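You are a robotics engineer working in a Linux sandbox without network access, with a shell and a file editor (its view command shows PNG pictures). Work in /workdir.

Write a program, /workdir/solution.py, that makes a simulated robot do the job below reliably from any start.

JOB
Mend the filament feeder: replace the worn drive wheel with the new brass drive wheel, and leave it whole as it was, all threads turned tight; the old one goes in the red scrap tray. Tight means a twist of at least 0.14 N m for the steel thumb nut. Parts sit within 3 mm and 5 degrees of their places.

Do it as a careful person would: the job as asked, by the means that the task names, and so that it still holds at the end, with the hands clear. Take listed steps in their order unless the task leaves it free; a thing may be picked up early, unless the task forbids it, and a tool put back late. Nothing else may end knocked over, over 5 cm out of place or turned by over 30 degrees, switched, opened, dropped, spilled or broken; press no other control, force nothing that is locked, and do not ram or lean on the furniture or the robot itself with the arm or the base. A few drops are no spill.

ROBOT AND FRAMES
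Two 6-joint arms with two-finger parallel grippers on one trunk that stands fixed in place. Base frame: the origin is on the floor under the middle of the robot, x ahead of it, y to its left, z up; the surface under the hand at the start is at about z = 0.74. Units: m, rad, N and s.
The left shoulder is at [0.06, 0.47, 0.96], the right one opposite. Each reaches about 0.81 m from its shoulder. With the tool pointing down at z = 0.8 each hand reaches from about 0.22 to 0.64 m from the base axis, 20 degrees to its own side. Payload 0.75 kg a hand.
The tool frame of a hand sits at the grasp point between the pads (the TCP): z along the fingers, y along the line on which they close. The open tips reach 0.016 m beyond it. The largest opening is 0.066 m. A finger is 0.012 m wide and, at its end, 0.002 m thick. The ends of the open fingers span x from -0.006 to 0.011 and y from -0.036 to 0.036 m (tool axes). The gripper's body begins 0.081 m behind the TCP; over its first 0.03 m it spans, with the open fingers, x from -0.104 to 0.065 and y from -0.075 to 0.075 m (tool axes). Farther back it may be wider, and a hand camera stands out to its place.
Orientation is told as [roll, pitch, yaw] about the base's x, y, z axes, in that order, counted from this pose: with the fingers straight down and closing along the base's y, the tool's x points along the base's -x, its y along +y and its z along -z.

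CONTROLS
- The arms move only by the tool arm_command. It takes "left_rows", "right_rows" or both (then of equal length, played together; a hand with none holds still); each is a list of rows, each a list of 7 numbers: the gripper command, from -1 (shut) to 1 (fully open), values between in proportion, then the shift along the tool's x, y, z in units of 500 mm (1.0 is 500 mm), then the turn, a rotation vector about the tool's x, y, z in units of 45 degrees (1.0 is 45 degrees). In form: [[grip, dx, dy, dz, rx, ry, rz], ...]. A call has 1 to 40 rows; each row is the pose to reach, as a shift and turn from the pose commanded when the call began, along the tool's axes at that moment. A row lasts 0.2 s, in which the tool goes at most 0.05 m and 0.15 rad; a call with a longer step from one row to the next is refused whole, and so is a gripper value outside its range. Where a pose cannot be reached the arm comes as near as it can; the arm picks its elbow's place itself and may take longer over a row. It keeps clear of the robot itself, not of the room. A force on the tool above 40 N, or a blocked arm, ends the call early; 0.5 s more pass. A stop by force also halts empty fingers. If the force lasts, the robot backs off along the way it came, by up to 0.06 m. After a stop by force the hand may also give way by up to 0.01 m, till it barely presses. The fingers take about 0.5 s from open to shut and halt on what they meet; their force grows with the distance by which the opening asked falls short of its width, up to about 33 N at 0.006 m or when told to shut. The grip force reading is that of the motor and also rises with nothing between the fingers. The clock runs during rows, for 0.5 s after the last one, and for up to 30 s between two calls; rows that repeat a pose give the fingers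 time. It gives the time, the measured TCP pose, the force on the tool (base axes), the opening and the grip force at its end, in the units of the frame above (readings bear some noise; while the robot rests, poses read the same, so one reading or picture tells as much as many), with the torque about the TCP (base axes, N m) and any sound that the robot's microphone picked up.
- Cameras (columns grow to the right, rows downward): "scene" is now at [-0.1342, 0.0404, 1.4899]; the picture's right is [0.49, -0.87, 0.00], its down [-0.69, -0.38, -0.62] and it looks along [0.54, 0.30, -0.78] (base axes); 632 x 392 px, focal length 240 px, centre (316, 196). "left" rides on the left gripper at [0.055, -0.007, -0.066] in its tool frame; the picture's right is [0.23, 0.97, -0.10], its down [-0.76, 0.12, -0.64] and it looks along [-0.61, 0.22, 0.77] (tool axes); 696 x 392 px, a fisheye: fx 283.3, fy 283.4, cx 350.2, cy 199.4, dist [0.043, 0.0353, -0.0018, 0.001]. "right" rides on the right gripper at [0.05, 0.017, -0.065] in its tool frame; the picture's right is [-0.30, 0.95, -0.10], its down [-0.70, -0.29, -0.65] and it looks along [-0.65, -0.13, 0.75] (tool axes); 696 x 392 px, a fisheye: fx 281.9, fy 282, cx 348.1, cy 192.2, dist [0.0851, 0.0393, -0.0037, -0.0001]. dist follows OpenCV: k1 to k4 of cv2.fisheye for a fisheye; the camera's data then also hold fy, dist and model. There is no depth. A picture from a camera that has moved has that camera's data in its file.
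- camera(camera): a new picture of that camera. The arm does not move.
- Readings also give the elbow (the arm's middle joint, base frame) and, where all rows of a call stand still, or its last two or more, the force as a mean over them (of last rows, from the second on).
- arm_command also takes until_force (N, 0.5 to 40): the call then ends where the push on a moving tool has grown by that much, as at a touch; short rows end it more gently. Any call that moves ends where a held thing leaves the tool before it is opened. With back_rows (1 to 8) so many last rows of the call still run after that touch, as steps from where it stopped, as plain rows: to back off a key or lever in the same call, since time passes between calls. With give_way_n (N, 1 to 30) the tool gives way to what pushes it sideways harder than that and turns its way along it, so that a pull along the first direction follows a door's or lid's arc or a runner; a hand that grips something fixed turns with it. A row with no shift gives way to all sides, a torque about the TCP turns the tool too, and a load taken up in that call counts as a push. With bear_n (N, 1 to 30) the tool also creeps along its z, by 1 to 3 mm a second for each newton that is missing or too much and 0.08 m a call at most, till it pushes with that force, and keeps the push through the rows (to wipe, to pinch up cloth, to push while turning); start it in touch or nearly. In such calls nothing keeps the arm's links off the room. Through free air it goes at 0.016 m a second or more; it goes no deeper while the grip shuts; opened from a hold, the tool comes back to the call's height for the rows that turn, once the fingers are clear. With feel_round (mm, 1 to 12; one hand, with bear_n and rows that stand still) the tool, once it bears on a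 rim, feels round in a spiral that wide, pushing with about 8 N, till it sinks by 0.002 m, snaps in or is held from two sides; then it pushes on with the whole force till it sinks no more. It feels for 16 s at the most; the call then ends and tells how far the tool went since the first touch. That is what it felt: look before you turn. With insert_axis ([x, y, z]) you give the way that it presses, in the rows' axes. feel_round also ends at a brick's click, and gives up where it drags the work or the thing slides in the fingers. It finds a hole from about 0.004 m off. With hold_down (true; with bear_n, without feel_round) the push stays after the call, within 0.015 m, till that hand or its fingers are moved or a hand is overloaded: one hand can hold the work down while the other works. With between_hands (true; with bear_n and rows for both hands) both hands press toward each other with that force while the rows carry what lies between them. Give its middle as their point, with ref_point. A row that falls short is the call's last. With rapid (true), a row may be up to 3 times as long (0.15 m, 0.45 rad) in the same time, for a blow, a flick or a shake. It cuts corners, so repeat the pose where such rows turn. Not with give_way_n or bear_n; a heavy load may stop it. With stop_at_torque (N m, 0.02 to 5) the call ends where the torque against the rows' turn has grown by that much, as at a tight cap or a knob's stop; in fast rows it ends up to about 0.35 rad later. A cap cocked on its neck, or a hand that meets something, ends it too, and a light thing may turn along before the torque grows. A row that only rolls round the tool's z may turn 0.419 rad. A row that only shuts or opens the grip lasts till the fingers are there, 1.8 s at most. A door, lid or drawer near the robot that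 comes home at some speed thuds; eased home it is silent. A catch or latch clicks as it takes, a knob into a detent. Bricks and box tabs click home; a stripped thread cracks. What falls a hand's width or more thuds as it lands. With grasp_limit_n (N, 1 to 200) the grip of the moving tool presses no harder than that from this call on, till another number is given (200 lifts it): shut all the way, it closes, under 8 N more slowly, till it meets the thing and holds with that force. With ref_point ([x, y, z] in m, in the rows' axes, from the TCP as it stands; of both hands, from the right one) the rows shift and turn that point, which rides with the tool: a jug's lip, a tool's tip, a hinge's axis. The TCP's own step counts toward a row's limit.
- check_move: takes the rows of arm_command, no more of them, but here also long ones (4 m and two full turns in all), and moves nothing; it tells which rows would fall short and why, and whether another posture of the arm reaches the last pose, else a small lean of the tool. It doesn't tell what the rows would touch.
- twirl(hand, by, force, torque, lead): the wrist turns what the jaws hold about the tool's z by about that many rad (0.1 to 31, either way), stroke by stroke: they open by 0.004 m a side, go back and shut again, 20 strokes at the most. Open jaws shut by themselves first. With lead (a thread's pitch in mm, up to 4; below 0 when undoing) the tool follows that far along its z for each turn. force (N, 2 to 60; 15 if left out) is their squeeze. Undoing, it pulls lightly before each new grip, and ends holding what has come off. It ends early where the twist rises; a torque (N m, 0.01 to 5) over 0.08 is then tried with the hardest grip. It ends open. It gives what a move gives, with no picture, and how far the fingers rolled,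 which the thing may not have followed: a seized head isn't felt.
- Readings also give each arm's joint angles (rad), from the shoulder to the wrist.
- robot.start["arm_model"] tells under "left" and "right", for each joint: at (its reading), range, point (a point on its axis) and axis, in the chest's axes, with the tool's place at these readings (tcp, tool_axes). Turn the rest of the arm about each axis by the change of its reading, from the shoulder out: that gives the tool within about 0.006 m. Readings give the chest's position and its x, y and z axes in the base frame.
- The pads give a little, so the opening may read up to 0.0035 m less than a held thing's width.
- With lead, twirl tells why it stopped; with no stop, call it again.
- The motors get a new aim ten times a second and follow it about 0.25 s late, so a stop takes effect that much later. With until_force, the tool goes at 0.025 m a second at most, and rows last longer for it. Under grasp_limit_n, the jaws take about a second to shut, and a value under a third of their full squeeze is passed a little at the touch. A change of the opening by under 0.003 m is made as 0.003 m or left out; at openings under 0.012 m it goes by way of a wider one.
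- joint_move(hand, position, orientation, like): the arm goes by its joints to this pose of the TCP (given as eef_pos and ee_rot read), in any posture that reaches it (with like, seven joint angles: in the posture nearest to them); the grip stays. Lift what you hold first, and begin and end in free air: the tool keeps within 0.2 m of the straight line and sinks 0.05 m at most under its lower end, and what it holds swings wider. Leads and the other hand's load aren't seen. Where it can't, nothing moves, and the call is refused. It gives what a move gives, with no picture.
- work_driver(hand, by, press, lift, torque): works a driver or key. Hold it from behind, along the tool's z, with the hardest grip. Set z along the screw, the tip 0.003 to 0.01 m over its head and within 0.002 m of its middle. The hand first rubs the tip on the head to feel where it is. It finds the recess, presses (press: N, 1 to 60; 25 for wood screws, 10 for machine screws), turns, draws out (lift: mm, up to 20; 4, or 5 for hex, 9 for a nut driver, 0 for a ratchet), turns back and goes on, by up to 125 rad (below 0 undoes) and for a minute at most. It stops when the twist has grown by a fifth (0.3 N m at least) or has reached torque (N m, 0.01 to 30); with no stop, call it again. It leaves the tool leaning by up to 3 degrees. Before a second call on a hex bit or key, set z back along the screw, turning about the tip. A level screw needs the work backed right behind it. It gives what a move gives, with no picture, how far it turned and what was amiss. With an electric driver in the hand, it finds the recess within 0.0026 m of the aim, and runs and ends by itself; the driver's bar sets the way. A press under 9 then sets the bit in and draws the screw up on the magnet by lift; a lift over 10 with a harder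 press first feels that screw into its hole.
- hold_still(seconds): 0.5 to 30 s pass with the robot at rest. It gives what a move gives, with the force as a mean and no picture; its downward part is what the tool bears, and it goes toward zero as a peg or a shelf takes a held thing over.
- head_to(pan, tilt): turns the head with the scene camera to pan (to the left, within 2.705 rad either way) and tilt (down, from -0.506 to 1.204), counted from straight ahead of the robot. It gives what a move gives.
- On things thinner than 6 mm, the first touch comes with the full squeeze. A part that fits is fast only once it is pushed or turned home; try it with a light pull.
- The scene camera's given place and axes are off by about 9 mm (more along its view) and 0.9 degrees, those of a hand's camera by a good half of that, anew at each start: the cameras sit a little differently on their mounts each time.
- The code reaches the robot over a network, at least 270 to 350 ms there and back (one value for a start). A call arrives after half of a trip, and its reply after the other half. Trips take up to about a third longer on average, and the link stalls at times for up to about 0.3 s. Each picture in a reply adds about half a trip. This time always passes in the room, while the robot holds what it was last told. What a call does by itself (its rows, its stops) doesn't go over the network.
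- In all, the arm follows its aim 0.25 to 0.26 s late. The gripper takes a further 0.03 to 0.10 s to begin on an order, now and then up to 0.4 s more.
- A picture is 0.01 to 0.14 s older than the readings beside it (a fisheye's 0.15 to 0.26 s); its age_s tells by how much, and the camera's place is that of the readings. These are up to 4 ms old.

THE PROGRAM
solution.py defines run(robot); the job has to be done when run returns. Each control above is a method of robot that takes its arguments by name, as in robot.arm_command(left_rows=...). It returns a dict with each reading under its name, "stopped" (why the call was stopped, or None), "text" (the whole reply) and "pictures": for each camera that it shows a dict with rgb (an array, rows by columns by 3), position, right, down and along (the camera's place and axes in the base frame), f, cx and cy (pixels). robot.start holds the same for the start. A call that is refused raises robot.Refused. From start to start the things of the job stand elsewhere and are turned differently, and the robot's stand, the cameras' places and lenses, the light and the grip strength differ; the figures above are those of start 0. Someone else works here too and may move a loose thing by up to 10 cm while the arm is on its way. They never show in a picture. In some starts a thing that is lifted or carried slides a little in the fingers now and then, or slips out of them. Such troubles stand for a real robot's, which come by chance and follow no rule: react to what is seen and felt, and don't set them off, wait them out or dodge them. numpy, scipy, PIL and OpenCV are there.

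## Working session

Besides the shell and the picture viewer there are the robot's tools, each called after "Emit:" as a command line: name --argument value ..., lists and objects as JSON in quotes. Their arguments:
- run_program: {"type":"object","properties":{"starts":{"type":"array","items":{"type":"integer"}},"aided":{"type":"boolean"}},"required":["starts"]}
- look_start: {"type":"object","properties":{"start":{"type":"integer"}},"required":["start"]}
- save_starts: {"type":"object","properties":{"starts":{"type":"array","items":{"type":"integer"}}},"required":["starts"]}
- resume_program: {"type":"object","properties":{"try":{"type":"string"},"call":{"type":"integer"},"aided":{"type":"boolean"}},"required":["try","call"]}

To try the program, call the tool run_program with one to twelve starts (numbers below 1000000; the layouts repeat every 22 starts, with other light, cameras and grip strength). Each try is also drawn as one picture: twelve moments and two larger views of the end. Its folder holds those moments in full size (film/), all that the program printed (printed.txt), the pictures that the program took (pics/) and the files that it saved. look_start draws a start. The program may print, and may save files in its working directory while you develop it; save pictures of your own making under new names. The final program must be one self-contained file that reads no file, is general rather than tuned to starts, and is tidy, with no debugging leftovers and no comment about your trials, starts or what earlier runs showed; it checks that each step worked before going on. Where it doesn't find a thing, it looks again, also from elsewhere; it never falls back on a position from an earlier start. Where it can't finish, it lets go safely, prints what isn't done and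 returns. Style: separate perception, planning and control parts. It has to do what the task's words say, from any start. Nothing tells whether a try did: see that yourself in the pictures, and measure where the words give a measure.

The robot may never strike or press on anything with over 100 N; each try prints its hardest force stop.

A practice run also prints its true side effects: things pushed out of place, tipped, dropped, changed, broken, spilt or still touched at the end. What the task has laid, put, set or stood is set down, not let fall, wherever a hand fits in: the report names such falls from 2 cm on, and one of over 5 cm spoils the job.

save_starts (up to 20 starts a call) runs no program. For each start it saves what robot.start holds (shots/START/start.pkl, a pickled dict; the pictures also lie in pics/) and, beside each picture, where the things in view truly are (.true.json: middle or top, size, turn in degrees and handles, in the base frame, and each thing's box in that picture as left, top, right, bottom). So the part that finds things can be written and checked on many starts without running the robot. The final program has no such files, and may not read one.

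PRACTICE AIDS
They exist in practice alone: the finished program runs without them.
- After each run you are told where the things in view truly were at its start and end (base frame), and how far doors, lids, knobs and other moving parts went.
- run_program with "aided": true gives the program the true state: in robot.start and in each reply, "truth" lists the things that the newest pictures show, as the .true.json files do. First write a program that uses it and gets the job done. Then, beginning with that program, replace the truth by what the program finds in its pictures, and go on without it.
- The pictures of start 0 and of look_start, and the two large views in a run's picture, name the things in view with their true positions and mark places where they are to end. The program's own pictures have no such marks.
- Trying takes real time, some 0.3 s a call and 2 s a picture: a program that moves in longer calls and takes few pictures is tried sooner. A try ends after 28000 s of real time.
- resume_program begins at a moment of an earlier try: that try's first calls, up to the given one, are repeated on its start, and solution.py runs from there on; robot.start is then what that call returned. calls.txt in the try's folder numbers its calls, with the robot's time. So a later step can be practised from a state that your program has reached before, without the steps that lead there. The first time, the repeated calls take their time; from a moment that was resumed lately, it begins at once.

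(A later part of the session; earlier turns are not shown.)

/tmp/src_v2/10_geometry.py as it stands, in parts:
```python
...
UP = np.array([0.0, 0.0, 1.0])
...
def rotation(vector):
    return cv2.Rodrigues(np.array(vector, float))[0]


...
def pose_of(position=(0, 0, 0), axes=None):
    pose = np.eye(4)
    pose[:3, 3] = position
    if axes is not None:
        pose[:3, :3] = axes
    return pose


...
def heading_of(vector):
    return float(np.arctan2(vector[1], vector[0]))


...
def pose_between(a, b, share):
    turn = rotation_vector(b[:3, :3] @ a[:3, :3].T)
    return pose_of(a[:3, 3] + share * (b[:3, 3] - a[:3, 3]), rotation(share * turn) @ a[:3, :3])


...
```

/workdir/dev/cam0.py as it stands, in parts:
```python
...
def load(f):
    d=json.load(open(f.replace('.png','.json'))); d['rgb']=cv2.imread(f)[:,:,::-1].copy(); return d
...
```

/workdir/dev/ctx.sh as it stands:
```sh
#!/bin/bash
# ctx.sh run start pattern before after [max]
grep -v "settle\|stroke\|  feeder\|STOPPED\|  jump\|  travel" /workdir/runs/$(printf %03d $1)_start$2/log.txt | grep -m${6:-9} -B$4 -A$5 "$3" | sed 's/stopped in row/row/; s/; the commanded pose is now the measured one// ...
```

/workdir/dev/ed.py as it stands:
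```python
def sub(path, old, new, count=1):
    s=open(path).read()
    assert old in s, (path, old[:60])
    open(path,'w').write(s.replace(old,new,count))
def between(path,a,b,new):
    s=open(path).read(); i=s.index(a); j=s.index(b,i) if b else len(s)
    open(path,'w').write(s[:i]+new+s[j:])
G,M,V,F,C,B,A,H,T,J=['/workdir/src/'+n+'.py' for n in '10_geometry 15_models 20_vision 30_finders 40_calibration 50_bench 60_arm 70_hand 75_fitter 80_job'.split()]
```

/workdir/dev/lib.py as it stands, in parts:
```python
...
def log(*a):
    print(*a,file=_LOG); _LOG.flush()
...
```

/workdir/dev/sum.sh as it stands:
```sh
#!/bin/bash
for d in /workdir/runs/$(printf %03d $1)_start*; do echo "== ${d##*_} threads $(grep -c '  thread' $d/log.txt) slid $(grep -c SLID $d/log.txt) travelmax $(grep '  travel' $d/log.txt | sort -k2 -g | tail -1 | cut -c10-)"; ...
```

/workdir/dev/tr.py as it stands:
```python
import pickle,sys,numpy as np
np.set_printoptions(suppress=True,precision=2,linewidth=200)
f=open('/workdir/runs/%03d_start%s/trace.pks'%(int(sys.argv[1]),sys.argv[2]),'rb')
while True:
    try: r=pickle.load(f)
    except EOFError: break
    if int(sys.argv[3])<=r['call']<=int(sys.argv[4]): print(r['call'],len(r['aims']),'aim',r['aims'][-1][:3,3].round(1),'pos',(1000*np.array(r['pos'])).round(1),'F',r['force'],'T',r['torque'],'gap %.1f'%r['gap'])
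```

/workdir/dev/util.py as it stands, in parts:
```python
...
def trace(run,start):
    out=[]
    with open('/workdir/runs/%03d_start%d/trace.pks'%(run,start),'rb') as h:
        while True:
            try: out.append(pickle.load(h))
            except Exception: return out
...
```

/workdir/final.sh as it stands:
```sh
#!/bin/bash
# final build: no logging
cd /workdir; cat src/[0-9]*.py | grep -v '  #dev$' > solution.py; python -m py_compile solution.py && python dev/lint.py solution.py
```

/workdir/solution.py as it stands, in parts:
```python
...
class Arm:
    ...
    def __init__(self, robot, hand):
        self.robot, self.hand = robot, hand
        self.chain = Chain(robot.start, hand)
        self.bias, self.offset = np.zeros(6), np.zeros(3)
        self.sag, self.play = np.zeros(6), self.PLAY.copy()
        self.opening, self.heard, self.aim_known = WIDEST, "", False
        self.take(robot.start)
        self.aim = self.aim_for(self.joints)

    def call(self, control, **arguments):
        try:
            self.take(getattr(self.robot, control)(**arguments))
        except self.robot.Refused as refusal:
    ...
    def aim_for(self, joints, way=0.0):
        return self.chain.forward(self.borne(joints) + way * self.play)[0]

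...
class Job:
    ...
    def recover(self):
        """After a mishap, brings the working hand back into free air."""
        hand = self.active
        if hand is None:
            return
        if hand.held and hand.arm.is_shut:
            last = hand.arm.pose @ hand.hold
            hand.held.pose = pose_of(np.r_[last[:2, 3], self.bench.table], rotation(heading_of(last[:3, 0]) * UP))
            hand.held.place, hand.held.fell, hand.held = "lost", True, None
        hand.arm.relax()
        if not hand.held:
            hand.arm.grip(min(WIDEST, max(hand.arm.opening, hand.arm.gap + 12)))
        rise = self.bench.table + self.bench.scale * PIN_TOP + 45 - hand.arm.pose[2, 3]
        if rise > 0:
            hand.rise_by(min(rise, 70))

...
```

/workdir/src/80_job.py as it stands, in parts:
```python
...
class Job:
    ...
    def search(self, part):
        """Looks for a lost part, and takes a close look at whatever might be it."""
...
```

```bash
cd /workdir && ./final.sh; cp solution.py final_v5.py; dev/sum.sh 44; python dev/thr.py 44 | cut -c1-220; dev/ctx.sh 44 3315 MISHAP 4 22 3
```

```text
unused __len__ 436
2264 lines
== start2003 threads 6 slid 1 travelmax 4.4
== start2028 threads 6 slid 0 travelmax 5.1
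== start3312 threads 6 slid 0 travelmax 5.0
    lay_aside['thumbnut']  row 18 the held thing left the tool call 228 
== start3313 threads 7 slid 0 travelmax 5.8
== start3314 threads 10 slid 0 travelmax 5.1
== start3315 threads 7 slid 0 travelmax 5.4
    lay_aside['thumbnut']  row 38 the held thing left the tool call 102 
    install['cover']call  row 22 the held thing left the tool call 417 
== start3316 threads 9 slid 0 travelmax 5.0
== start3317 threads 9 slid 0 travelmax 6.8
== start3318 threads 6 slid 0 travelmax 6.3
== start3319 threads 9 slid 0 travelmax 5.5
== start3320 threads 6 slid 0 travelmax 6.6
== start3321 threads 7 slid 0 travelmax 6.4
72 Counter({1: 60, 2: 10, 5: 1, 3: 1})
044_start2003 'brass drive wheel' lean 0.32 [-6.56] ev 2.12/2.12 ['-0.9', '2.8', '0.7', '-161.4', '-12.4', '-1.9'] [-0.61 -0.08  0.69] None
044_start3313 'thumb nut' lean 0.00 [0.37, -2.97] ev 1.76/1.76 None [-0.78 -0.47  5.6 ] None
044_start3314 'thumb nut' lean 0.22 [1.01, -0.32, -1.37, -0.1, -5.01] ev 1.59/1.59 None [-0.34 -0.01  3.43] None
044_start3315 'red hand wheel' lean 0.05 [2.44, -5.89] ev 1.73/1.73 None [-0.65 -0.01  1.78] None
044_start3316 'brass drive wheel' lean 0.10 [1.44, -7.57] ev 2.08/2.08 None [-0.6   0.99  0.85] None
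044_start3316 'cover' lean 0.05 [-3.75, -8.99] ev 2.31/2.31 None [0.58 0.44 0.24] None
044_start3316 'red hand wheel' lean 0.05 [0.1, -6.59] ev 1.78/1.78 None [ 0.6  -0.24  1.22] None
044_start3317 'white gear' lean 0.05 [1.23, -9.08] ev 1.99/1.99 None [ 0.11 -0.25  0.17] None
044_start3317 'thumb nut' lean 0.15 [0.27, -2.73] ev 1.78/1.78 None [-0.34  0.51  5.49] None
044_start3317 'thumb nut' lean 0.00 [-1.95, -2.57] ev 1.92/1.92 None [-0.43 -0.18  5.71] None
044_start3319 'thumb nut' lean 0.00 [0.05, -4.42] ev 1.81/1.81 None [-0.43  0.23  4.17] None
044_start3319 'red hand wheel' lean 0.00 [0.57, 1.21, -5.66] ev 1.82/1.82 None [-0.31  0.32  1.54] None
044_start3321 'brass drive wheel' lean 0.10 [0.39, -8.65] ev 2.13/2.13 None [-0.07  0.54 -0.75] None
'red hand wheel' 9 [1.7   1.708 1.77  1.85 ]
'white gear' 11 [1.39 1.71 2.07 2.17]
'brass drive wheel' 10 [1.99   1.9945 2.09   2.15  ]
'cover' 11 [2.27 2.28 2.31 2.33]
'thumb nut' 19 [1.62  1.656 1.8   1.97 ]
[0.8 0.9 0.9 0.9 0.9 0.9 0.9 0.9 0.9 1.1 1.2 1.4]
 back [-0.27 1.13 0.72] [ 0.3 -1.7 -1.5]
 pull 8 0.3 [ -1.5 -0.6 -17.1] gap 19.4
 back [-0.19 1.63 1.1 ] [ 0.2 -0.6 0.5]
 pull 8 5.9 [ 1.5 -0.9 -3.3] gap 19.4
MISHAP a move was stopped (row 38 the held thing left the tool) call 102 
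STEP lay_aside ['thumb nut'] call 106
 look 19 left call 110 t 248 true [506. 328. 754.] tilt 0 true [502. 84. 853.] tilt 0
 maybe [[510.0, 328.0, 748.0], [476.0, 67.0, 748.0], [477.0, 59.0, 748.0], [463.0, 130.0, 810.0], [680.0, 263.0, 748.0]]
 look 20 left call 112 t 251 true [506. 328. 754.] tilt 0 true [502. 84. 853.] tilt 0
 cand [507. 328. 748.] t0 s0.88/45 e1.74 | [517. 327. 752.] t47 s0.61/33 e1.36 | [518. 329. 752.] t47 s0.61/33 e1.36
STEP lay_aside ['thumb nut'] call 112
 look 21 left call 115 t 259 true [506. 328. 754.] tilt 0 true [502. 84. 853.] tilt 0
 on seat thumb nut [-0.32 0.17 0.56] sup 0.97 n 63 e 1.75 lean 0.15 roll -0.09
 straddle pitch 0.15 slack 19
 back [-0.31 1.11 -1.65] [-9.2 5.7 -1. ]
 back [-0.28 0.71 -0.91] [-8.4 5.7 -0.6]
 back [-1.33 0.53 -0.56] [-8.9 5.9 -0.5]
 back [ 0.07 0.32 -1.13] [-8. 6.3 -0.8]
 back [-0.6 1.49 -0.9 ] [-9.1 7.1 0.1]
 back [-0.11 1.17 -1.37] [-4.5 3.4 0.6]
 back [-1.34 0.52 -1.5 ] [-8.6 6. -0.9]
 back [-1.06 0.59 -1.07] [-7.1 5.2 0.7]
 back [-1.03 1.36 -0.66] [-7.9 6.8 0.1]
 back [-0.15 0.85 -1.45] [-6.1 6.6 0.6]
 back [-0.59 1.78 -0.04] [-7.7 6.8 -0.4]
 back [-0.92 1.14 -0.25] [-9.1 6.8 -0.2]
 pull 8 0.1 [ 2.3 -3.1 -11.1] gap 19.4
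--
 look 45 left call 409 t 938 true [584. 425. 751.] tilt 0
 cand *[587. 425. 748.] t0 s1.00/173 e2.24 | [587. 425. 748.] t0 s1.00/173 e2.12
 closing cover [ 0.26 -0.07 0.45] lean 0.00 roll -0.06 slack 67
 gripped cover gap 48.5 [-0.16 -0.44 0.45]
MISHAP a move was stopped (row 22 the held thing left the tool) call 417 
STEP install ['cover'] call 419
 look 46 scene call 422 t 967 
 maybe [[623.0, 287.0, 748.0]]
 look 47 left call 425 t 976 true [618. 289. 751.] tilt 0
 cand [621. 287. 747.] t0 s1.00/159 e2.12
 fetch loose tilt 0.00 lean 0.00
 look 48 left call 428 t 985 true [618. 289. 751.] tilt 0
 cand *[620. 288. 747.] t0 s1.00/176 e2.24 | [620. 288. 747.] t0 s1.00/176 e2.12
 closing cover [-0.11 0.12 -0.56] lean 0.00 roll 2.56 slack 9
 gripped cover gap 48.5 [-0.81 -0.15 0.05]
 look 49 left call 436 t 1004 true [505. 131. 866.] tilt 0
 hold [-0.9 -0. 2.7 8. -1.9 3.2] [2.32 1.77 2.13 2.13 2.13 2.13 2.13 2.13] 
 thread (-1, 0) [-0.09 0.37 -8.87] [-5.6 4.2 -0.4] lean 0.01 slack 29
 seated [ 0.67 0.11 -0.06] [ 7.1 -5.2 0.6]
 look 50 left call 447 t 1022 true [505. 131. 843.] tilt 0
 on seat cover [ 0.07 0.01 -0.08] sup 1.00 n 113 e 1.88 lean 0.00 roll 1.03
STEP install ['thumb nut'] call 447
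 fetch loose tilt 0.00 lean 0.00
 look 51 left call 450 t 1031 true [506. 328. 754.] tilt 0 true [408. 311. 754.] tilt 0
 cand *[508. 329. 748.] t0 s0.93/56 e1.94 | [508. 329. 748.] t0 s0.93/56 e1.82 | [508. 329. 762.] t180 s0.53/27 e1.32
 closing thumb nut [-0.15 -0.68 0.03] lean 0.00 roll -0.02 slack 126
 gripped thumb nut gap 19.6 [-0.06 -0.44 0.03]
```

```bash
cd /workdir && cmp solution.py final_v5.py && python - <<'E'
import pickle,numpy as np,glob
for f in sorted(glob.glob('/workdir/runs/044_start3315/v*.pk')):
    d=pickle.load(open(f,'rb'))
    t=[t for t in d['truth'] or [] if t['name']=='feeder cover']
    n=int(f[-6:-3])
    if n<20 or n>51: continue
    for i,(pl,P,r) in enumerate(d['parts']):
        if i==3 and t: print(n,d['side'],'true',t[0]['centre'],t[0]['yaw'],t[0].get('tilt'),'| mine',pl,None if P is None else (P[:3,3].round(),round(np.degrees(np.arctan2(P[1,0],P[0,0])))), 'held',d.get('held'), None if d.get('hold') is None or d.get('held')!=3 else round(np.degrees(np.arctan2(*(d['tool']@d['hold'])[1::-1,0]))))
print(np.degrees(np.arctan2(d['site'][0][1,0],d['site'][0][0,0])))
E
grep -n "self.parts" src/50_bench.py | head -3; python dev/tr.py 44 3315 412 419; grep -n "def find_part" -A32 src/30_finders.py
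```

```text
20 left true [0.504, 0.128, 0.843] -95.0 0 | mine feeder None held None None
21 left true [0.504, 0.128, 0.843] -95.0 0 | mine feeder None held None None
22 left true [0.504, 0.128, 0.843] -95.0 0 | mine feeder None held 2 None
23 left true [0.504, 0.128, 0.843] -95.0 0 | mine feeder None held 2 None
24 left true [0.504, 0.128, 0.843] -95.0 0 | mine feeder None held None None
25 left true [0.582, 0.422, 0.783] 0.0 0 | mine hand None held 3 0
26 left true [0.582, 0.422, 0.783] 0.0 0 | mine hand None held 3 0
27 left true [0.584, 0.421, 0.751] 0.0 0 | mine loose (array([588., 424., 748.]), 0) held None None
28 left true [0.584, 0.421, 0.751] 0.0 0 | mine loose (array([588., 424., 748.]), 0) held 4 None
29 left true [0.584, 0.421, 0.751] 0.0 0 | mine loose (array([588., 424., 748.]), 0) held 4 None
30 left true [0.584, 0.421, 0.751] 0.0 0 | mine loose (array([588., 424., 748.]), 0) held None None
31 left true [0.584, 0.421, 0.751] 0.0 0 | mine loose (array([588., 424., 748.]), 0) held 5 None
32 left true [0.584, 0.421, 0.751] 0.0 0 | mine loose (array([588., 424., 748.]), 0) held 5 None
33 right true [0.584, 0.421, 0.751] 0.0 0 | mine loose (array([588., 424., 748.]), 0) held None None
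34 right true [0.584, 0.421, 0.751] 0.0 0 | mine loose (array([588., 424., 748.]), 0) held None None
35 right true [0.584, 0.421, 0.751] 0.0 0 | mine loose (array([588., 424., 748.]), 0) held None None
36 right true [0.584, 0.421, 0.751] 0.0 0 | mine loose (array([588., 424., 748.]), 0) held None None
37 right true [0.584, 0.421, 0.751] 0.0 0 | mine loose (array([588., 424., 748.]), 0) held 5 None
38 right true [0.584, 0.421, 0.751] 0.0 0 | mine loose (array([588., 424., 748.]), 0) held None None
39 left true [0.584, 0.421, 0.751] 0.0 0 | mine loose (array([588., 424., 748.]), 0) held None None
40 left true [0.584, 0.421, 0.751] 0.0 0 | mine loose (array([588., 424., 748.]), 0) held 6 None
41 left true [0.584, 0.421, 0.751] 0.0 0 | mine loose (array([588., 424., 748.]), 0) held None None
42 left true [0.584, 0.421, 0.751] 0.0 0 | mine loose (array([588., 424., 748.]), 0) held None None
43 left true [0.584, 0.421, 0.751] 0.0 0 | mine loose (array([588., 424., 748.]), 0) held 4 None
44 left true [0.584, 0.421, 0.751] 0.0 0 | mine loose (array([588., 424., 748.]), 0) held None None
45 left true [0.584, 0.421, 0.751] 0.0 0 | mine loose (array([588., 424., 748.]), 0) held None None
46 scene true [0.618, 0.285, 0.751] 17.0 0 | mine lost (array([527., 171., 748.]), -80) held None None
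47 left true [0.618, 0.285, 0.751] 17.0 0 | mine lost (array([527., 171., 748.]), -80) held None None
48 left true [0.618, 0.285, 0.751] 17.0 0 | mine loose (array([621., 287., 747.]), -163) held None None
49 left true [0.504, 0.128, 0.866] 85.0 0 | mine hand (array([620., 288., 747.]), -163) held 3 -94
50 left true [0.504, 0.128, 0.843] 86.0 0 | mine feeder (array([620., 288., 747.]), -163) held None None
51 left true [0.504, 0.128, 0.843] 86.0 0 | mine feeder (array([620., 288., 747.]), -163) held None None
-94.64888918101173
42:        self.parts = [self.knob, *self.nuts, self.cover, self.gear, self.worn, self.new]
60:        return [part for part in self.parts if part.place == "loose" and part is not without]
64:        for part in self.parts:
412 4 aim [593.4 420.  778.8] pos [587.3 422.  764.8] F [ 0.5  0.9 -1.1] T [-0.05 -0.02 -0.01] gap 61.2
413 4 aim [593.3 420.1 779.2] pos [587.2 421.8 764.8] F [ 2.1 -1.1 -0.1] T [ 0.01 -0.08  0.  ] gap 61.2
414 4 aim [593.1 420.  779.3] pos [586.3 422.  765. ] F [-0.4  0.1 -0.7] T [ 0.04 -0.03  0.02] gap 61.2
415 2 aim [593.1 420.  779.3] pos [585.9 421.6 765. ] F [ 3.   0.2 -0.4] T [ 0.06  0.11 -0.02] gap 48.5
416 7 aim [592.2 419.6 801.4] pos [586.5 421.3 785.6] F [ 4.7 -0.3 -0.4] T [ 0.04 -0.06  0.  ] gap 48.5
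417 30 aim [507.8 126.5 902.1] pos [527.3 169.5 905.4] F [ 5.  -3.5  1.3] T [0.03 0.08 0.  ] gap 0.0
418 1 aim [529.1 166.8 921.8] pos [527.4 169.5 905.4] F [ 2.8 -2.1 -0.4] T [-0.01  0.02  0.01] gap 0.0
419 2 aim [529.1 166.8 921.8] pos [526.4 170.1 905.5] F [-3.2  2.6 -2.3] T [ 0.02 -0.05  0.04] gap 12.0
304:def find_part(view, kind, scale, places, expected=None):
305-    """The pose of a part in a close view, at rest at one of the places or about as expected, or None."""
306-    solids, middle, found = scaled(kind.solids, scale), scale * kind.height / 2 * UP, [(1.3, None)]
307-    guesses = [rest for place in places for rest in likely_rests(view, kind, scale, place)]
308-    for guess in guesses + ([] if expected is None else [expected]):
309-        spin = 0.003 if kind.spins_freely(tilt_of(guess)) else 0.3
310-        fit = view.fit(solids, guess, (10, 10, 0.5), (0.003, 0.003, spin), 16 if guess is expected else 8, middle)
311-        found.append((view.evidence(solids, fit) + 0.12 * (guess is expected), fit.placed))
312-        cand(kind, guess, fit, found[-1][0], guess is expected)  #dev
313-    if not kind.is_round and max(score for score, _ in found) < 2.1:
314-        guesses = [pose for _, pose in found[1:]]
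315-        for guess in guesses + [pose for place in places[:2] for pose in propped_poses(view, kind, scale, place)]:
316-            fit = view.fit(solids, view.fit(solids, guess, 15, 0.25, 25, middle).placed, 15, 0.25, 8, middle)
317-            found.append((view.evidence(solids, fit) - 0.3 * (tilt_of(fit.placed) < 0.05), fit.placed))
318-            cand(kind, fit.placed, fit, found[-1][0], False)  #dev
319-    cand(kind)  #dev
320-    core = middle + 0.4 * (scale * kind.corners - middle)
321-    found.sort(key=lambda option: -option[0])
322-    return next(pose for _, pose in found if pose is None or view.is_free(transform(pose, core)))
323-
324-
325-def is_bare(view, point, radius):
326-    """Whether a close view shows nothing unknown on the table around a point."""
327-    grid = Grid(point[:2], radius, 2.0)
328-    points = grid.points(view.table + 4)
329-    open_table = cv2.erode(view.unscreened.astype(np.uint8), np.ones((13, 13))) > 0
330-    strange = (view.masks["red"] | view.masks["brass"] | view.masks["steel"]) & open_table
331-    return view.sample(strange, points[level_distance(points, point) < radius]).sum() * grid.cell ** 2 < 120
332-
333-
334-def free_room(view):
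335-    """For each cell of the work area, how far it is from anything but bare table."""
336-    bare = view.sample(view.masks["wood"] & view.unscreened, WORK_AREA.points(view.table))
```

```bash
cd /workdir && grep -n "def poses_along" -A9 src/10_geometry.py; grep -n "def heading_of" -A3 src/10_geometry.py; sed -n 5,36p src/50_bench.py; cat dev/slips.py; python - <<'E'
import pickle,cv2,numpy as np
ims=[]
for n in (45,48):
    r=pickle.load(open(f'/workdir/runs/044_start3315/v{n:03d}.pk','rb'))
    ims.append(cv2.imdecode(np.frombuffer(r['shot']['rgb'],np.uint8),1)[:,:,::-1])
cv2.imwrite('/tmp/m.png',np.hstack(ims))
E
```

```text
114:def poses_along(a, b, step, turn_step=0.11):
115-    gap = pose_gap(a, b)
116-    count = max(1, int(np.ceil(max(np.linalg.norm(gap[:3]) / step, np.linalg.norm(gap[3:]) / turn_step))))
117-    return [pose_between(a, b, (k + 1) / count) for k in range(count)]
118-
119-
120-class Solid:
121-    """A convex solid between two rings of corners, each counter-clockwise seen from +z."""
122-
123-    def __init__(self, low, high, material, traced=True):
87:def heading_of(vector):
88-    return float(np.arctan2(vector[1], vector[0]))
89-
90-
# ======================================================================================

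class Part:
    """A part with its seat on the feeder. Its place is "feeder", "loose", "hand" or "lost".

    On the feeder it stands by its rise above its seat. Else its pose is where it lies or last lay.
    Misses counts the grips that have failed to lift it from there.
    """

    def __init__(self, kind, pin, height, place="feeder"):
        self.kind, self.seat, self.place = kind, np.array([pin, 0.0, height]), place
        self.rise, self.pose, self.fell, self.misses = 0.0, None, False, 0

    @property
    def tilt(self):
        return 0.0 if self.pose is None else self.kind.nearest_tilt(self.pose)

    @property
    def stands_proud(self):
        """Whether it is clearly above its seat. The rise of a part deep down on the shaft is seen less exactly."""
        return self.rise > (3.5 if self.seat[2] > PIN_TOP - 20 else 6.0)

    def leave(self, pose, scale):
        """Notes that it was set down in a pose, from which it tips to its nearest rest."""
        self.place, self.pose, self.fell = "loose", pose, False
        foot = min(transform(pose, scale * self.kind.corners), key=lambda corner: corner[2])
        self.pose = turned(pose, (self.tilt - tilt_of(pose)) * unit(np.cross(UP, pose[:3, 2])), foot)


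class Bench:
    """What is known of the things on the table."""

import glob,re,sys,numpy as np
for f in sorted(sum([glob.glob('runs/%s_start*/log.txt'%g) for g in sys.argv[1:]],[])):
    L=open(f).read().splitlines(); W=[l for l in L if l.startswith('TRUE')]
    W=np.array(re.search(r'\[(.*?)\]',W[0]).group(1).split(),float) if W else np.zeros(3); step=''
    for i,l in enumerate(L):
        if l.startswith('STEP'): step=l[5:].split(' call')[0]
        if l.startswith('MISHAP') and ('left the tool' in l or 'slipped' in l):
            t=''
            for m in L[i+1:i+120]:
                if m.startswith('  look') and 'true' in m:
                    t=' | '.join('%s t%s'%((np.array(a.split(),float)-W).round().astype(int),b) for a,b in re.findall(r'true \[(.*?)\] tilt (\d+)',m)); break
            print(f[5:-8],step,re.search(r'row \d+|slipped',l).group(0),t)
```

View /tmp/m.png

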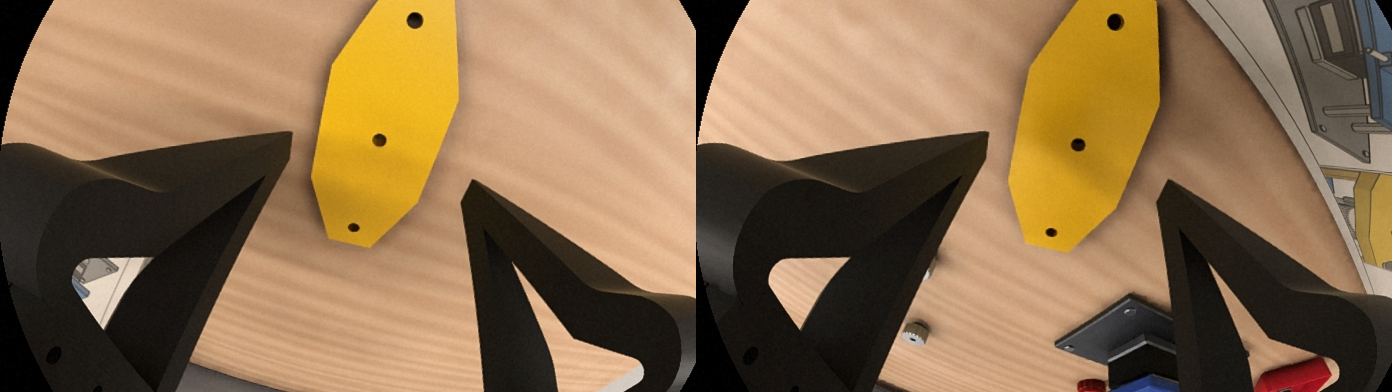

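```bash
cd /workdir && python - <<'E'
import pickle,numpy as np,glob,re
from scipy.spatial.transform import Rotation as R
w=lambda a:(a+180)%360-180
for f in sorted(glob.glob('runs/0[34]*/log.txt')):
    step=''
    for l in open(f):
        if l.startswith('STEP'): step=l
        if l.startswith('MISHAP') and 'cover' in step and ('left the tool' in l or 'slipped' in l):
            c=int(re.search(r'call (\d+)',l).group(1)); d=f[:-8]
            T=[];fh=open(d+'/trace.pks','rb')
            while True:
                try: T.append(pickle.load(fh))
                except Exception: break
            T=[t for t in T if t['call']<=c][-2:]
            yaw=[np.degrees(np.arctan2(*R.from_euler('xyz',t['rot']).as_matrix()[1::-1,1])) for t in T]
            b=a=None
            for v in sorted(glob.glob(d+'/v*.pk')):
                r=pickle.load(open(v,'rb')); t=[t for t in r['truth'] or [] if t['name']=='feeder cover']
                if t and r['call']<=c: b=t[0]
                if t and r['call']>c: a=t[0]; break
            if a and b: print(d[5:],step[5:12],re.search(r'row \d+|slipped',l).group(0),'of',len(T[-1]['aims']),'hand turned %.0f'%w(yaw[1]-yaw[0]),'cover turned %.0f'%w(a['yaw']-b['yaw']),'tilt',a['tilt'])
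E
```

```text
030_start4 lay_asi row 9 of 33 hand turned 29 cover turned -4 tilt 172
031_start0 lay_asi row 27 of 32 hand turned 82 cover turned 82 tilt 0
032_start10 lay_asi row 9 of 9 hand turned 0 cover turned 14 tilt 0
032_start4 lay_asi row 18 of 21 hand turned 57 cover turned 53 tilt 0
033_start1 drop [' row 8 of 9 hand turned 0 cover turned 0 tilt 0
035_start445 lay_asi row 13 of 21 hand turned 23 cover turned 24 tilt 0
035_start459 lay_asi row 9 of 20 hand turned 24 cover turned -180 tilt 180
042_start110 install row 7 of 29 hand turned -1 cover turned 9 tilt 0
043_start3306 lay_asi row 14 of 23 hand turned 64 cover turned 42 tilt 0
044_start3315 install row 22 of 30 hand turned -80 cover turned 17 tilt 0
```

```bash
cd /workdir && python - <<'E'
exec(open('dev/ed.py').read())
sub(A,"""        self.aim = self.aim_for(self.joints)

    def call(self, control, **arguments):
        try:
""","""        self.aim, self.pose_before = self.aim_for(self.joints), self.pose

    def call(self, control, **arguments):
        self.pose_before = self.pose
        try:
""")
sub(J,"""            last = hand.arm.pose @ hand.hold
            hand.held.pose = pose_of(np.r_[last[:2, 3], self.bench.table], rotation(heading_of(last[:3, 0]) * UP))
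""","""            midway, last = (pose_between(hand.arm.pose_before, hand.arm.pose, share) @ hand.hold for share in (0.6, 1))
            hand.held.pose = pose_of(np.r_[last[:2, 3], self.bench.table], rotation(heading_of(midway[:3, 0]) * UP))
""")
E
grep -n "def pose_between" -A4 src/10_geometry.py; ./final.sh; cp solution.py final_v6.py; awk 'length>120' solution.py | wc -l; sed -n 1,40p solution.py; grep -n "log(\|print(\|open(\|truth\|#dev" solution.py
```

```text
99:def pose_between(a, b, share):
100-    turn = rotation_vector(b[:3, :3] @ a[:3, :3].T)
101-    return pose_of(a[:3, 3] + share * (b[:3, 3] - a[:3, 3]), rotation(share * turn) @ a[:3, :3])
102-
103-
unused __len__ 436
2265 lines
0
"""Mends the filament feeder: the brass drive wheel takes the place of the worn one, which goes in the scrap tray.

The hand wheel, the thumb nuts, the cover and the gear are taken off and set down on free spots of the table.
Then the wheels are changed, and everything goes back in reverse order. Each step is checked by sight or by
touch, and after a mishap it is taken up again from what is then seen.

The file runs from geometry and models through perception, planning and control to the job itself.
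"""

from contextlib import suppress
from functools import cache, cached_property
from itertools import product

import cv2
import numpy as np
from scipy.optimize import least_squares
from scipy.spatial.transform import Rotation

UP = np.array([0.0, 0.0, 1.0])
TOOL_DOWN = np.diag([-1.0, 1.0, -1.0])


# ======================================================================================
# Geometry. Lengths are millimetres, angles radians, poses 4 x 4 matrices.
# ======================================================================================

def unit(v):
    v = np.asarray(v, float)
    return v / np.maximum(np.linalg.norm(v, axis=-1, keepdims=True), 1e-12)


def rotation(vector):
    return cv2.Rodrigues(np.array(vector, float))[0]


def rotation_vector(matrix):
    return Rotation.from_matrix(matrix).as_rotvec()


def pose_of(position=(0, 0, 0), axes=None):
367:    r, g, b = np.moveaxis(np.log(rgb + 12.0), -1, 0)
679:        r, g, b = np.moveaxis(np.log(cv2.GaussianBlur(self.rgb, (0, 0), 0.7) + 12.0), -1, 0)
2258:            print(f"Stopped because {self.trouble}. Not done: {'; '.join(step[0] for step in steps)}.")
2260:            print("The feeder is whole again with the brass drive wheel, and the worn one is in the scrap tray.")
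```

Emit:
run_program --starts '[6006,6007,6008,6009,6010,6011,6012,6013,6014,6015,6016]'

```text
start 6006: the program ran to its end; ended at 1049 s after 514 calls; force stops 0; side effects: none; picture: runs/045_start6006/film.png
truly, at the start (base frame, m): brass drive wheel middle [0.405, 0.305, 0.751], turned -143.0 degrees; feeder cover middle [0.479, 0.228, 0.837], turned -83.0 degrees; steel thumb nut middle [0.474, 0.275, 0.848], turned 58.0 degrees; steel thumb nut middle [0.485, 0.18, 0.849], turned 144.0 degrees; red hand wheel middle [0.479, 0.228, 0.849], turned -83.0 degrees; scrap top [0.434, 0.068, 0.744], turned -68.0 degrees; red scrap tray middle [0.434, 0.068, 0.752], turned -68.0 degrees; leaflet middle [0.658, 0.133, 0.871], turned -88.0 degrees
truly, at the end (base frame, m): feeder cover middle [0.48, 0.227, 0.837], turned -83.0 degrees; steel thumb nut middle [0.474, 0.275, 0.848], turned -172.0 degrees; steel thumb nut middle [0.485, 0.18, 0.848], turned -58.0 degrees; red hand wheel middle [0.479, 0.228, 0.849], turned -70.0 degrees; worn drive wheel middle [0.434, 0.068, 0.755], turned -53.0 degrees; scrap top [0.434, 0.068, 0.744], turned -68.0 degrees
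The feeder is whole again with the brass drive wheel, and the worn one is in the scrap tray.

start 6007: the program ran to its end; ended at 1422 s after 667 calls; force stops 0; side effects: none; picture: runs/045_start6007/film.png
truly, at the start (base frame, m): white gear middle [0.502, 0.141, 0.815], turned -88.0 degrees; feeder cover middle [0.502, 0.141, 0.828], turned -88.0 degrees; steel thumb nut middle [0.501, 0.187, 0.839], turned -10.0 degrees; steel thumb nut middle [0.504, 0.095, 0.84], turned -89.0 degrees; red hand wheel middle [0.502, 0.141, 0.84], turned -88.0 degrees; worn drive wheel middle [0.502, 0.141, 0.797], turned -88.0 degrees; scrap top [0.573, -0.032, 0.739], turned 72.0 degrees; red scrap tray middle [0.573, -0.032, 0.747], turned 72.0 degrees
truly, at the end (base frame, m): feeder cover middle [0.502, 0.141, 0.828], turned -88.0 degrees; steel thumb nut middle [0.501, 0.187, 0.839], turned 149.0 degrees; steel thumb nut middle [0.504, 0.095, 0.839], turned -127.0 degrees; red hand wheel middle [0.502, 0.141, 0.84], turned -86.0 degrees; worn drive wheel middle [0.571, -0.028, 0.749], turned -94.0 degrees; scrap top [0.573, -0.032, 0.739], turned 72.0 degrees
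The feeder is whole again with the brass drive wheel, and the worn one is in the scrap tray.

start 6008: the program ran to its end; ended at 1325 s after 607 calls; force stops 0; side effects: none; picture: runs/045_start6008/film.png
truly, at the start (base frame, m): brass drive wheel middle [0.32, -0.109, 0.752], turned 174.0 degrees; feeder cover middle [0.491, 0.149, 0.836], turned -86.0 degrees; steel thumb nut middle [0.488, 0.195, 0.846], turned -86.0 degrees; steel thumb nut middle [0.494, 0.102, 0.847], turned 133.0 degrees; red hand wheel middle [0.491, 0.149, 0.847], turned -86.0 degrees; scrap top [0.39, -0.012, 0.745], turned -102.0 degrees; red scrap tray middle [0.39, -0.012, 0.754], turned -102.0 degrees
truly, at the end (base frame, m): feeder cover middle [0.491, 0.149, 0.836], turned -87.0 degrees; steel thumb nut middle [0.488, 0.195, 0.846], turned -5.0 degrees; steel thumb nut middle [0.494, 0.102, 0.846], turned -135.0 degrees; red hand wheel middle [0.491, 0.149, 0.847], turned -86.0 degrees; worn drive wheel middle [0.389, -0.017, 0.756], turned -86.0 degrees; scrap top [0.39, -0.012, 0.745], turned -102.0 degrees; red scrap tray middle [0.39, -0.012, 0.754], turned -102.0 degrees
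The feeder is whole again with the brass drive wheel, and the worn one is in the scrap tray.

start 6009: the program ran to its end; ended at 1650 s after 802 calls; force stops 0; side effects: none; picture: runs/045_start6009/film.png
truly, at the start (base frame, m): brass drive wheel middle [0.562, -0.002, 0.751], turned -23.0 degrees; feeder cover middle [0.509, 0.107, 0.832], turned -95.0 degrees; steel thumb nut middle [0.513, 0.152, 0.843], turned -95.0 degrees; steel thumb nut middle [0.506, 0.061, 0.843], turned 171.0 degrees; red hand wheel middle [0.509, 0.107, 0.844], turned -95.0 degrees; scrap top [0.37, -0.046, 0.744], turned 14.0 degrees; red scrap tray middle [0.37, -0.046, 0.752], turned 14.0 degrees; leaflet middle [0.721, 0.072, 0.873], turned -99.0 degrees
truly, at the end (base frame, m): feeder cover middle [0.509, 0.106, 0.832], turned -95.0 degrees; steel thumb nut middle [0.513, 0.152, 0.843], turned 118.0 degrees; steel thumb nut middle [0.506, 0.061, 0.843], turned -119.0 degrees; red hand wheel middle [0.509, 0.107, 0.844], turned -83.0 degrees; worn drive wheel middle [0.371, -0.047, 0.754], turned -61.0 degrees; scrap top [0.37, -0.046, 0.744], turned 14.0 degrees; red scrap tray middle [0.37, -0.046, 0.752], turned 14.0 degrees
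The feeder is whole again with the brass drive wheel, and the worn one is in the scrap tray.

start 6010: the program ran to its end; ended at 1233 s after 583 calls; force stops 0; side effects: none; picture: runs/045_start6010/film.png
truly, at the start (base frame, m): brass drive wheel middle [0.349, 0.005, 0.744], turned -87.0 degrees; white gear middle [0.489, 0.171, 0.816], turned -86.0 degrees; feeder cover middle [0.489, 0.171, 0.829], turned -86.0 degrees; steel thumb nut middle [0.486, 0.218, 0.84], turned -86.0 degrees; steel thumb nut middle [0.492, 0.123, 0.84], turned 60.0 degrees; red hand wheel middle [0.489, 0.171, 0.841], turned -86.0 degrees; worn drive wheel middle [0.489, 0.171, 0.797], turned -86.0 degrees; scrap top [0.49, -0.04, 0.737], turned -101.0 degrees; red scrap tray middle [0.49, -0.04, 0.746], turned -101.0 degrees; leaflet middle [0.674, 0.253, 0.862], turned -82.0 degrees
truly, at the end (base frame, m): feeder cover middle [0.489, 0.171, 0.829], turned -87.0 degrees; steel thumb nut middle [0.486, 0.218, 0.84], turned -144.0 degrees; steel thumb nut middle [0.492, 0.123, 0.84], turned 21.0 degrees; red hand wheel middle [0.489, 0.171, 0.841], turned -68.0 degrees; worn drive wheel middle [0.493, -0.038, 0.748], turned -70.0 degrees; scrap top [0.49, -0.04, 0.737], turned -101.0 degrees; leaflet middle [0.674, 0.253, 0.862], turned -82.0 degrees
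The feeder is whole again with the brass drive wheel, and the worn one is in the scrap tray.

start 6011: the program ran to its end; ended at 1497 s after 679 calls; force stops 0; side effects: none; picture: runs/045_start6011/film.png
truly, at the start (base frame, m): brass drive wheel middle [0.609, 0.045, 0.754], turned 58.0 degrees; white gear middle [0.569, 0.221, 0.826], turned -84.0 degrees; feeder cover middle [0.569, 0.221, 0.839], turned -84.0 degrees; steel thumb nut middle [0.565, 0.268, 0.85], turned 52.0 degrees; red hand wheel middle [0.569, 0.221, 0.851], turned -84.0 degrees; worn drive wheel middle [0.569, 0.221, 0.807], turned -84.0 degrees; scrap top [0.426, 0.185, 0.747], turned -51.0 degrees; red scrap tray middle [0.426, 0.185, 0.755], turned -51.0 degrees
truly, at the end (base frame, m): feeder cover middle [0.57, 0.22, 0.839], turned -85.0 degrees; steel thumb nut middle [0.565, 0.268, 0.85], turned -168.0 degrees; steel thumb nut middle [0.574, 0.173, 0.85], turned -82.0 degrees; red hand wheel middle [0.569, 0.221, 0.851], turned -85.0 degrees; worn drive wheel middle [0.425, 0.185, 0.758], turned -68.0 degrees; scrap top [0.426, 0.185, 0.747], turned -51.0 degrees; red scrap tray middle [0.426, 0.185, 0.755], turned -51.0 degrees
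The feeder is whole again with the brass drive wheel, and the worn one is in the scrap tray.

start 6012: the program ran to its end; ended at 1519 s after 719 calls; force stops 0; side effects: none; picture: runs/045_start6012/film.png
truly, at the start (base frame, m): brass drive wheel middle [0.435, 0.006, 0.743], turned -95.0 degrees; white gear middle [0.496, 0.095, 0.811], turned -84.0 degrees; feeder cover middle [0.496, 0.095, 0.823], turned -84.0 degrees; steel thumb nut middle [0.492, 0.14, 0.834], turned 128.0 degrees; steel thumb nut middle [0.501, 0.05, 0.833], turned -84.0 degrees; red hand wheel middle [0.496, 0.095, 0.834], turned -84.0 degrees; worn drive wheel middle [0.496, 0.095, 0.793], turned -84.0 degrees; scrap top [0.409, -0.256, 0.736], turned 69.0 degrees; red scrap tray middle [0.409, -0.256, 0.745], turned 69.0 degrees
truly, at the end (base frame, m): feeder cover middle [0.496, 0.095, 0.823], turned -84.0 degrees; steel thumb nut middle [0.492, 0.14, 0.833], turned -86.0 degrees; steel thumb nut middle [0.501, 0.05, 0.833], turned -7.0 degrees; red hand wheel middle [0.496, 0.095, 0.834], turned -83.0 degrees; worn drive wheel middle [0.409, -0.256, 0.747], turned -126.0 degrees; scrap top [0.409, -0.256, 0.736], turned 69.0 degrees; red scrap tray middle [0.409, -0.256, 0.745], turned 69.0 degrees
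The feeder is whole again with the brass drive wheel, and the worn one is in the scrap tray.

start 6013: the program ran to its end; ended at 1667 s after 764 calls; force stops 0; side effects: none; picture: runs/045_start6013/film.png
truly, at the start (base frame, m): brass drive wheel middle [0.541, -0.205, 0.76], turned 65.0 degrees; white gear middle [0.486, 0.078, 0.829], turned -83.0 degrees; feeder cover middle [0.486, 0.078, 0.841], turned -83.0 degrees; steel thumb nut middle [0.481, 0.123, 0.853], turned 47.0 degrees; red hand wheel middle [0.486, 0.078, 0.853], turned -83.0 degrees; worn drive wheel middle [0.486, 0.078, 0.811], turned -83.0 degrees; scrap top [0.381, -0.047, 0.754], turned 46.0 degrees; red scrap tray middle [0.381, -0.047, 0.762], turned 46.0 degrees; leaflet middle [0.65, 0.085, 0.881], turned -83.0 degrees
truly, at the end (base frame, m): brass drive wheel middle [0.486, 0.078, 0.811], turned 118.0 degrees; feeder cover middle [0.486, 0.078, 0.841], turned -83.0 degrees; steel thumb nut middle [0.481, 0.123, 0.852], turned -135.0 degrees; steel thumb nut middle [0.492, 0.033, 0.852], turned -128.0 degrees; red hand wheel middle [0.486, 0.078, 0.853], turned -80.0 degrees; worn drive wheel middle [0.383, -0.043, 0.764], turned -91.0 degrees; scrap top [0.381, -0.047, 0.754], turned 46.0 degrees; red scrap tray middle [0.381, -0.047, 0.762], turned 46.0 degrees
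The feeder is whole again with the brass drive wheel, and the worn one is in the scrap tray.

start 6014: the program ran to its end; ended at 943 s after 461 calls; force stops 0; side effects: none; picture: runs/045_start6014/film.png
truly, at the start (base frame, m): brass drive wheel middle [0.341, 0.086, 0.756], turned 87.0 degrees; feeder cover middle [0.508, 0.199, 0.839], turned -85.0 degrees; steel thumb nut middle [0.504, 0.245, 0.849], turned -85.0 degrees; steel thumb nut middle [0.511, 0.153, 0.85], turned 79.0 degrees; red hand wheel middle [0.508, 0.199, 0.85], turned -85.0 degrees; scrap top [0.428, 0.047, 0.749], turned 63.0 degrees; red scrap tray middle [0.428, 0.047, 0.757], turned 63.0 degrees
truly, at the end (base frame, m): feeder cover middle [0.508, 0.199, 0.839], turned -85.0 degrees; steel thumb nut middle [0.504, 0.245, 0.849], turned -178.0 degrees; steel thumb nut middle [0.511, 0.153, 0.849], turned 157.0 degrees; red hand wheel middle [0.508, 0.199, 0.85], turned -86.0 degrees; worn drive wheel middle [0.427, 0.047, 0.76], turned -41.0 degrees; scrap top [0.429, 0.047, 0.749], turned 63.0 degrees
The feeder is whole again with the brass drive wheel, and the worn one is in the scrap tray.

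start 6015: the program ran to its end; ended at 1649 s after 779 calls; force stops 0; side effects: none; picture: runs/045_start6015/film.png
truly, at the start (base frame, m): brass drive wheel middle [0.43, 0.181, 0.744], turned -87.0 degrees; feeder cover middle [0.516, 0.094, 0.825], turned -89.0 degrees; steel thumb nut middle [0.517, 0.049, 0.836], turned 89.0 degrees; red hand wheel middle [0.516, 0.094, 0.836], turned -89.0 degrees; scrap top [0.477, -0.214, 0.738], turned 51.0 degrees; red scrap tray middle [0.477, -0.214, 0.746], turned 51.0 degrees
truly, at the end (base frame, m): feeder cover middle [0.516, 0.094, 0.825], turned -89.0 degrees; steel thumb nut middle [0.515, 0.139, 0.835], turned -102.0 degrees; steel thumb nut middle [0.517, 0.049, 0.835], turned -59.0 degrees; red hand wheel middle [0.516, 0.094, 0.836], turned -88.0 degrees; worn drive wheel middle [0.478, -0.214, 0.748], turned -131.0 degrees; scrap top [0.477, -0.214, 0.738], turned 51.0 degrees; red scrap tray middle [0.477, -0.214, 0.746], turned 51.0 degrees
The feeder is whole again with the brass drive wheel, and the worn one is in the scrap tray.

start 6016: the program ran to its end; ended at 1477 s after 707 calls; force stops 0; side effects: none; picture: runs/045_start6016/film.png
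truly, at the start (base frame, m): brass drive wheel middle [0.44, -0.035, 0.755], turned -167.0 degrees; white gear middle [0.512, 0.121, 0.824], turned -86.0 degrees; feeder cover middle [0.512, 0.121, 0.837], turned -86.0 degrees; steel thumb nut middle [0.509, 0.166, 0.847], turned -86.0 degrees; steel thumb nut middle [0.515, 0.075, 0.847], turned 54.0 degrees; red hand wheel middle [0.512, 0.121, 0.848], turned -86.0 degrees; worn drive wheel middle [0.512, 0.121, 0.806], turned -86.0 degrees; scrap top [0.526, -0.087, 0.748], turned 84.0 degrees; red scrap tray middle [0.526, -0.087, 0.756], turned 84.0 degrees
truly, at the end (base frame, m): feeder cover middle [0.512, 0.121, 0.837], turned -86.0 degrees; steel thumb nut middle [0.509, 0.166, 0.847], turned -145.0 degrees; steel thumb nut middle [0.515, 0.075, 0.847], turned -117.0 degrees; red hand wheel middle [0.512, 0.121, 0.848], turned -85.0 degrees; worn drive wheel middle [0.526, -0.087, 0.758], turned -111.0 degrees; scrap top [0.526, -0.087, 0.748], turned 84.0 degrees; red scrap tray middle [0.526, -0.087, 0.756], turned 84.0 degrees
The feeder is whole again with the brass drive wheel, and the worn one is in the scrap tray.
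```

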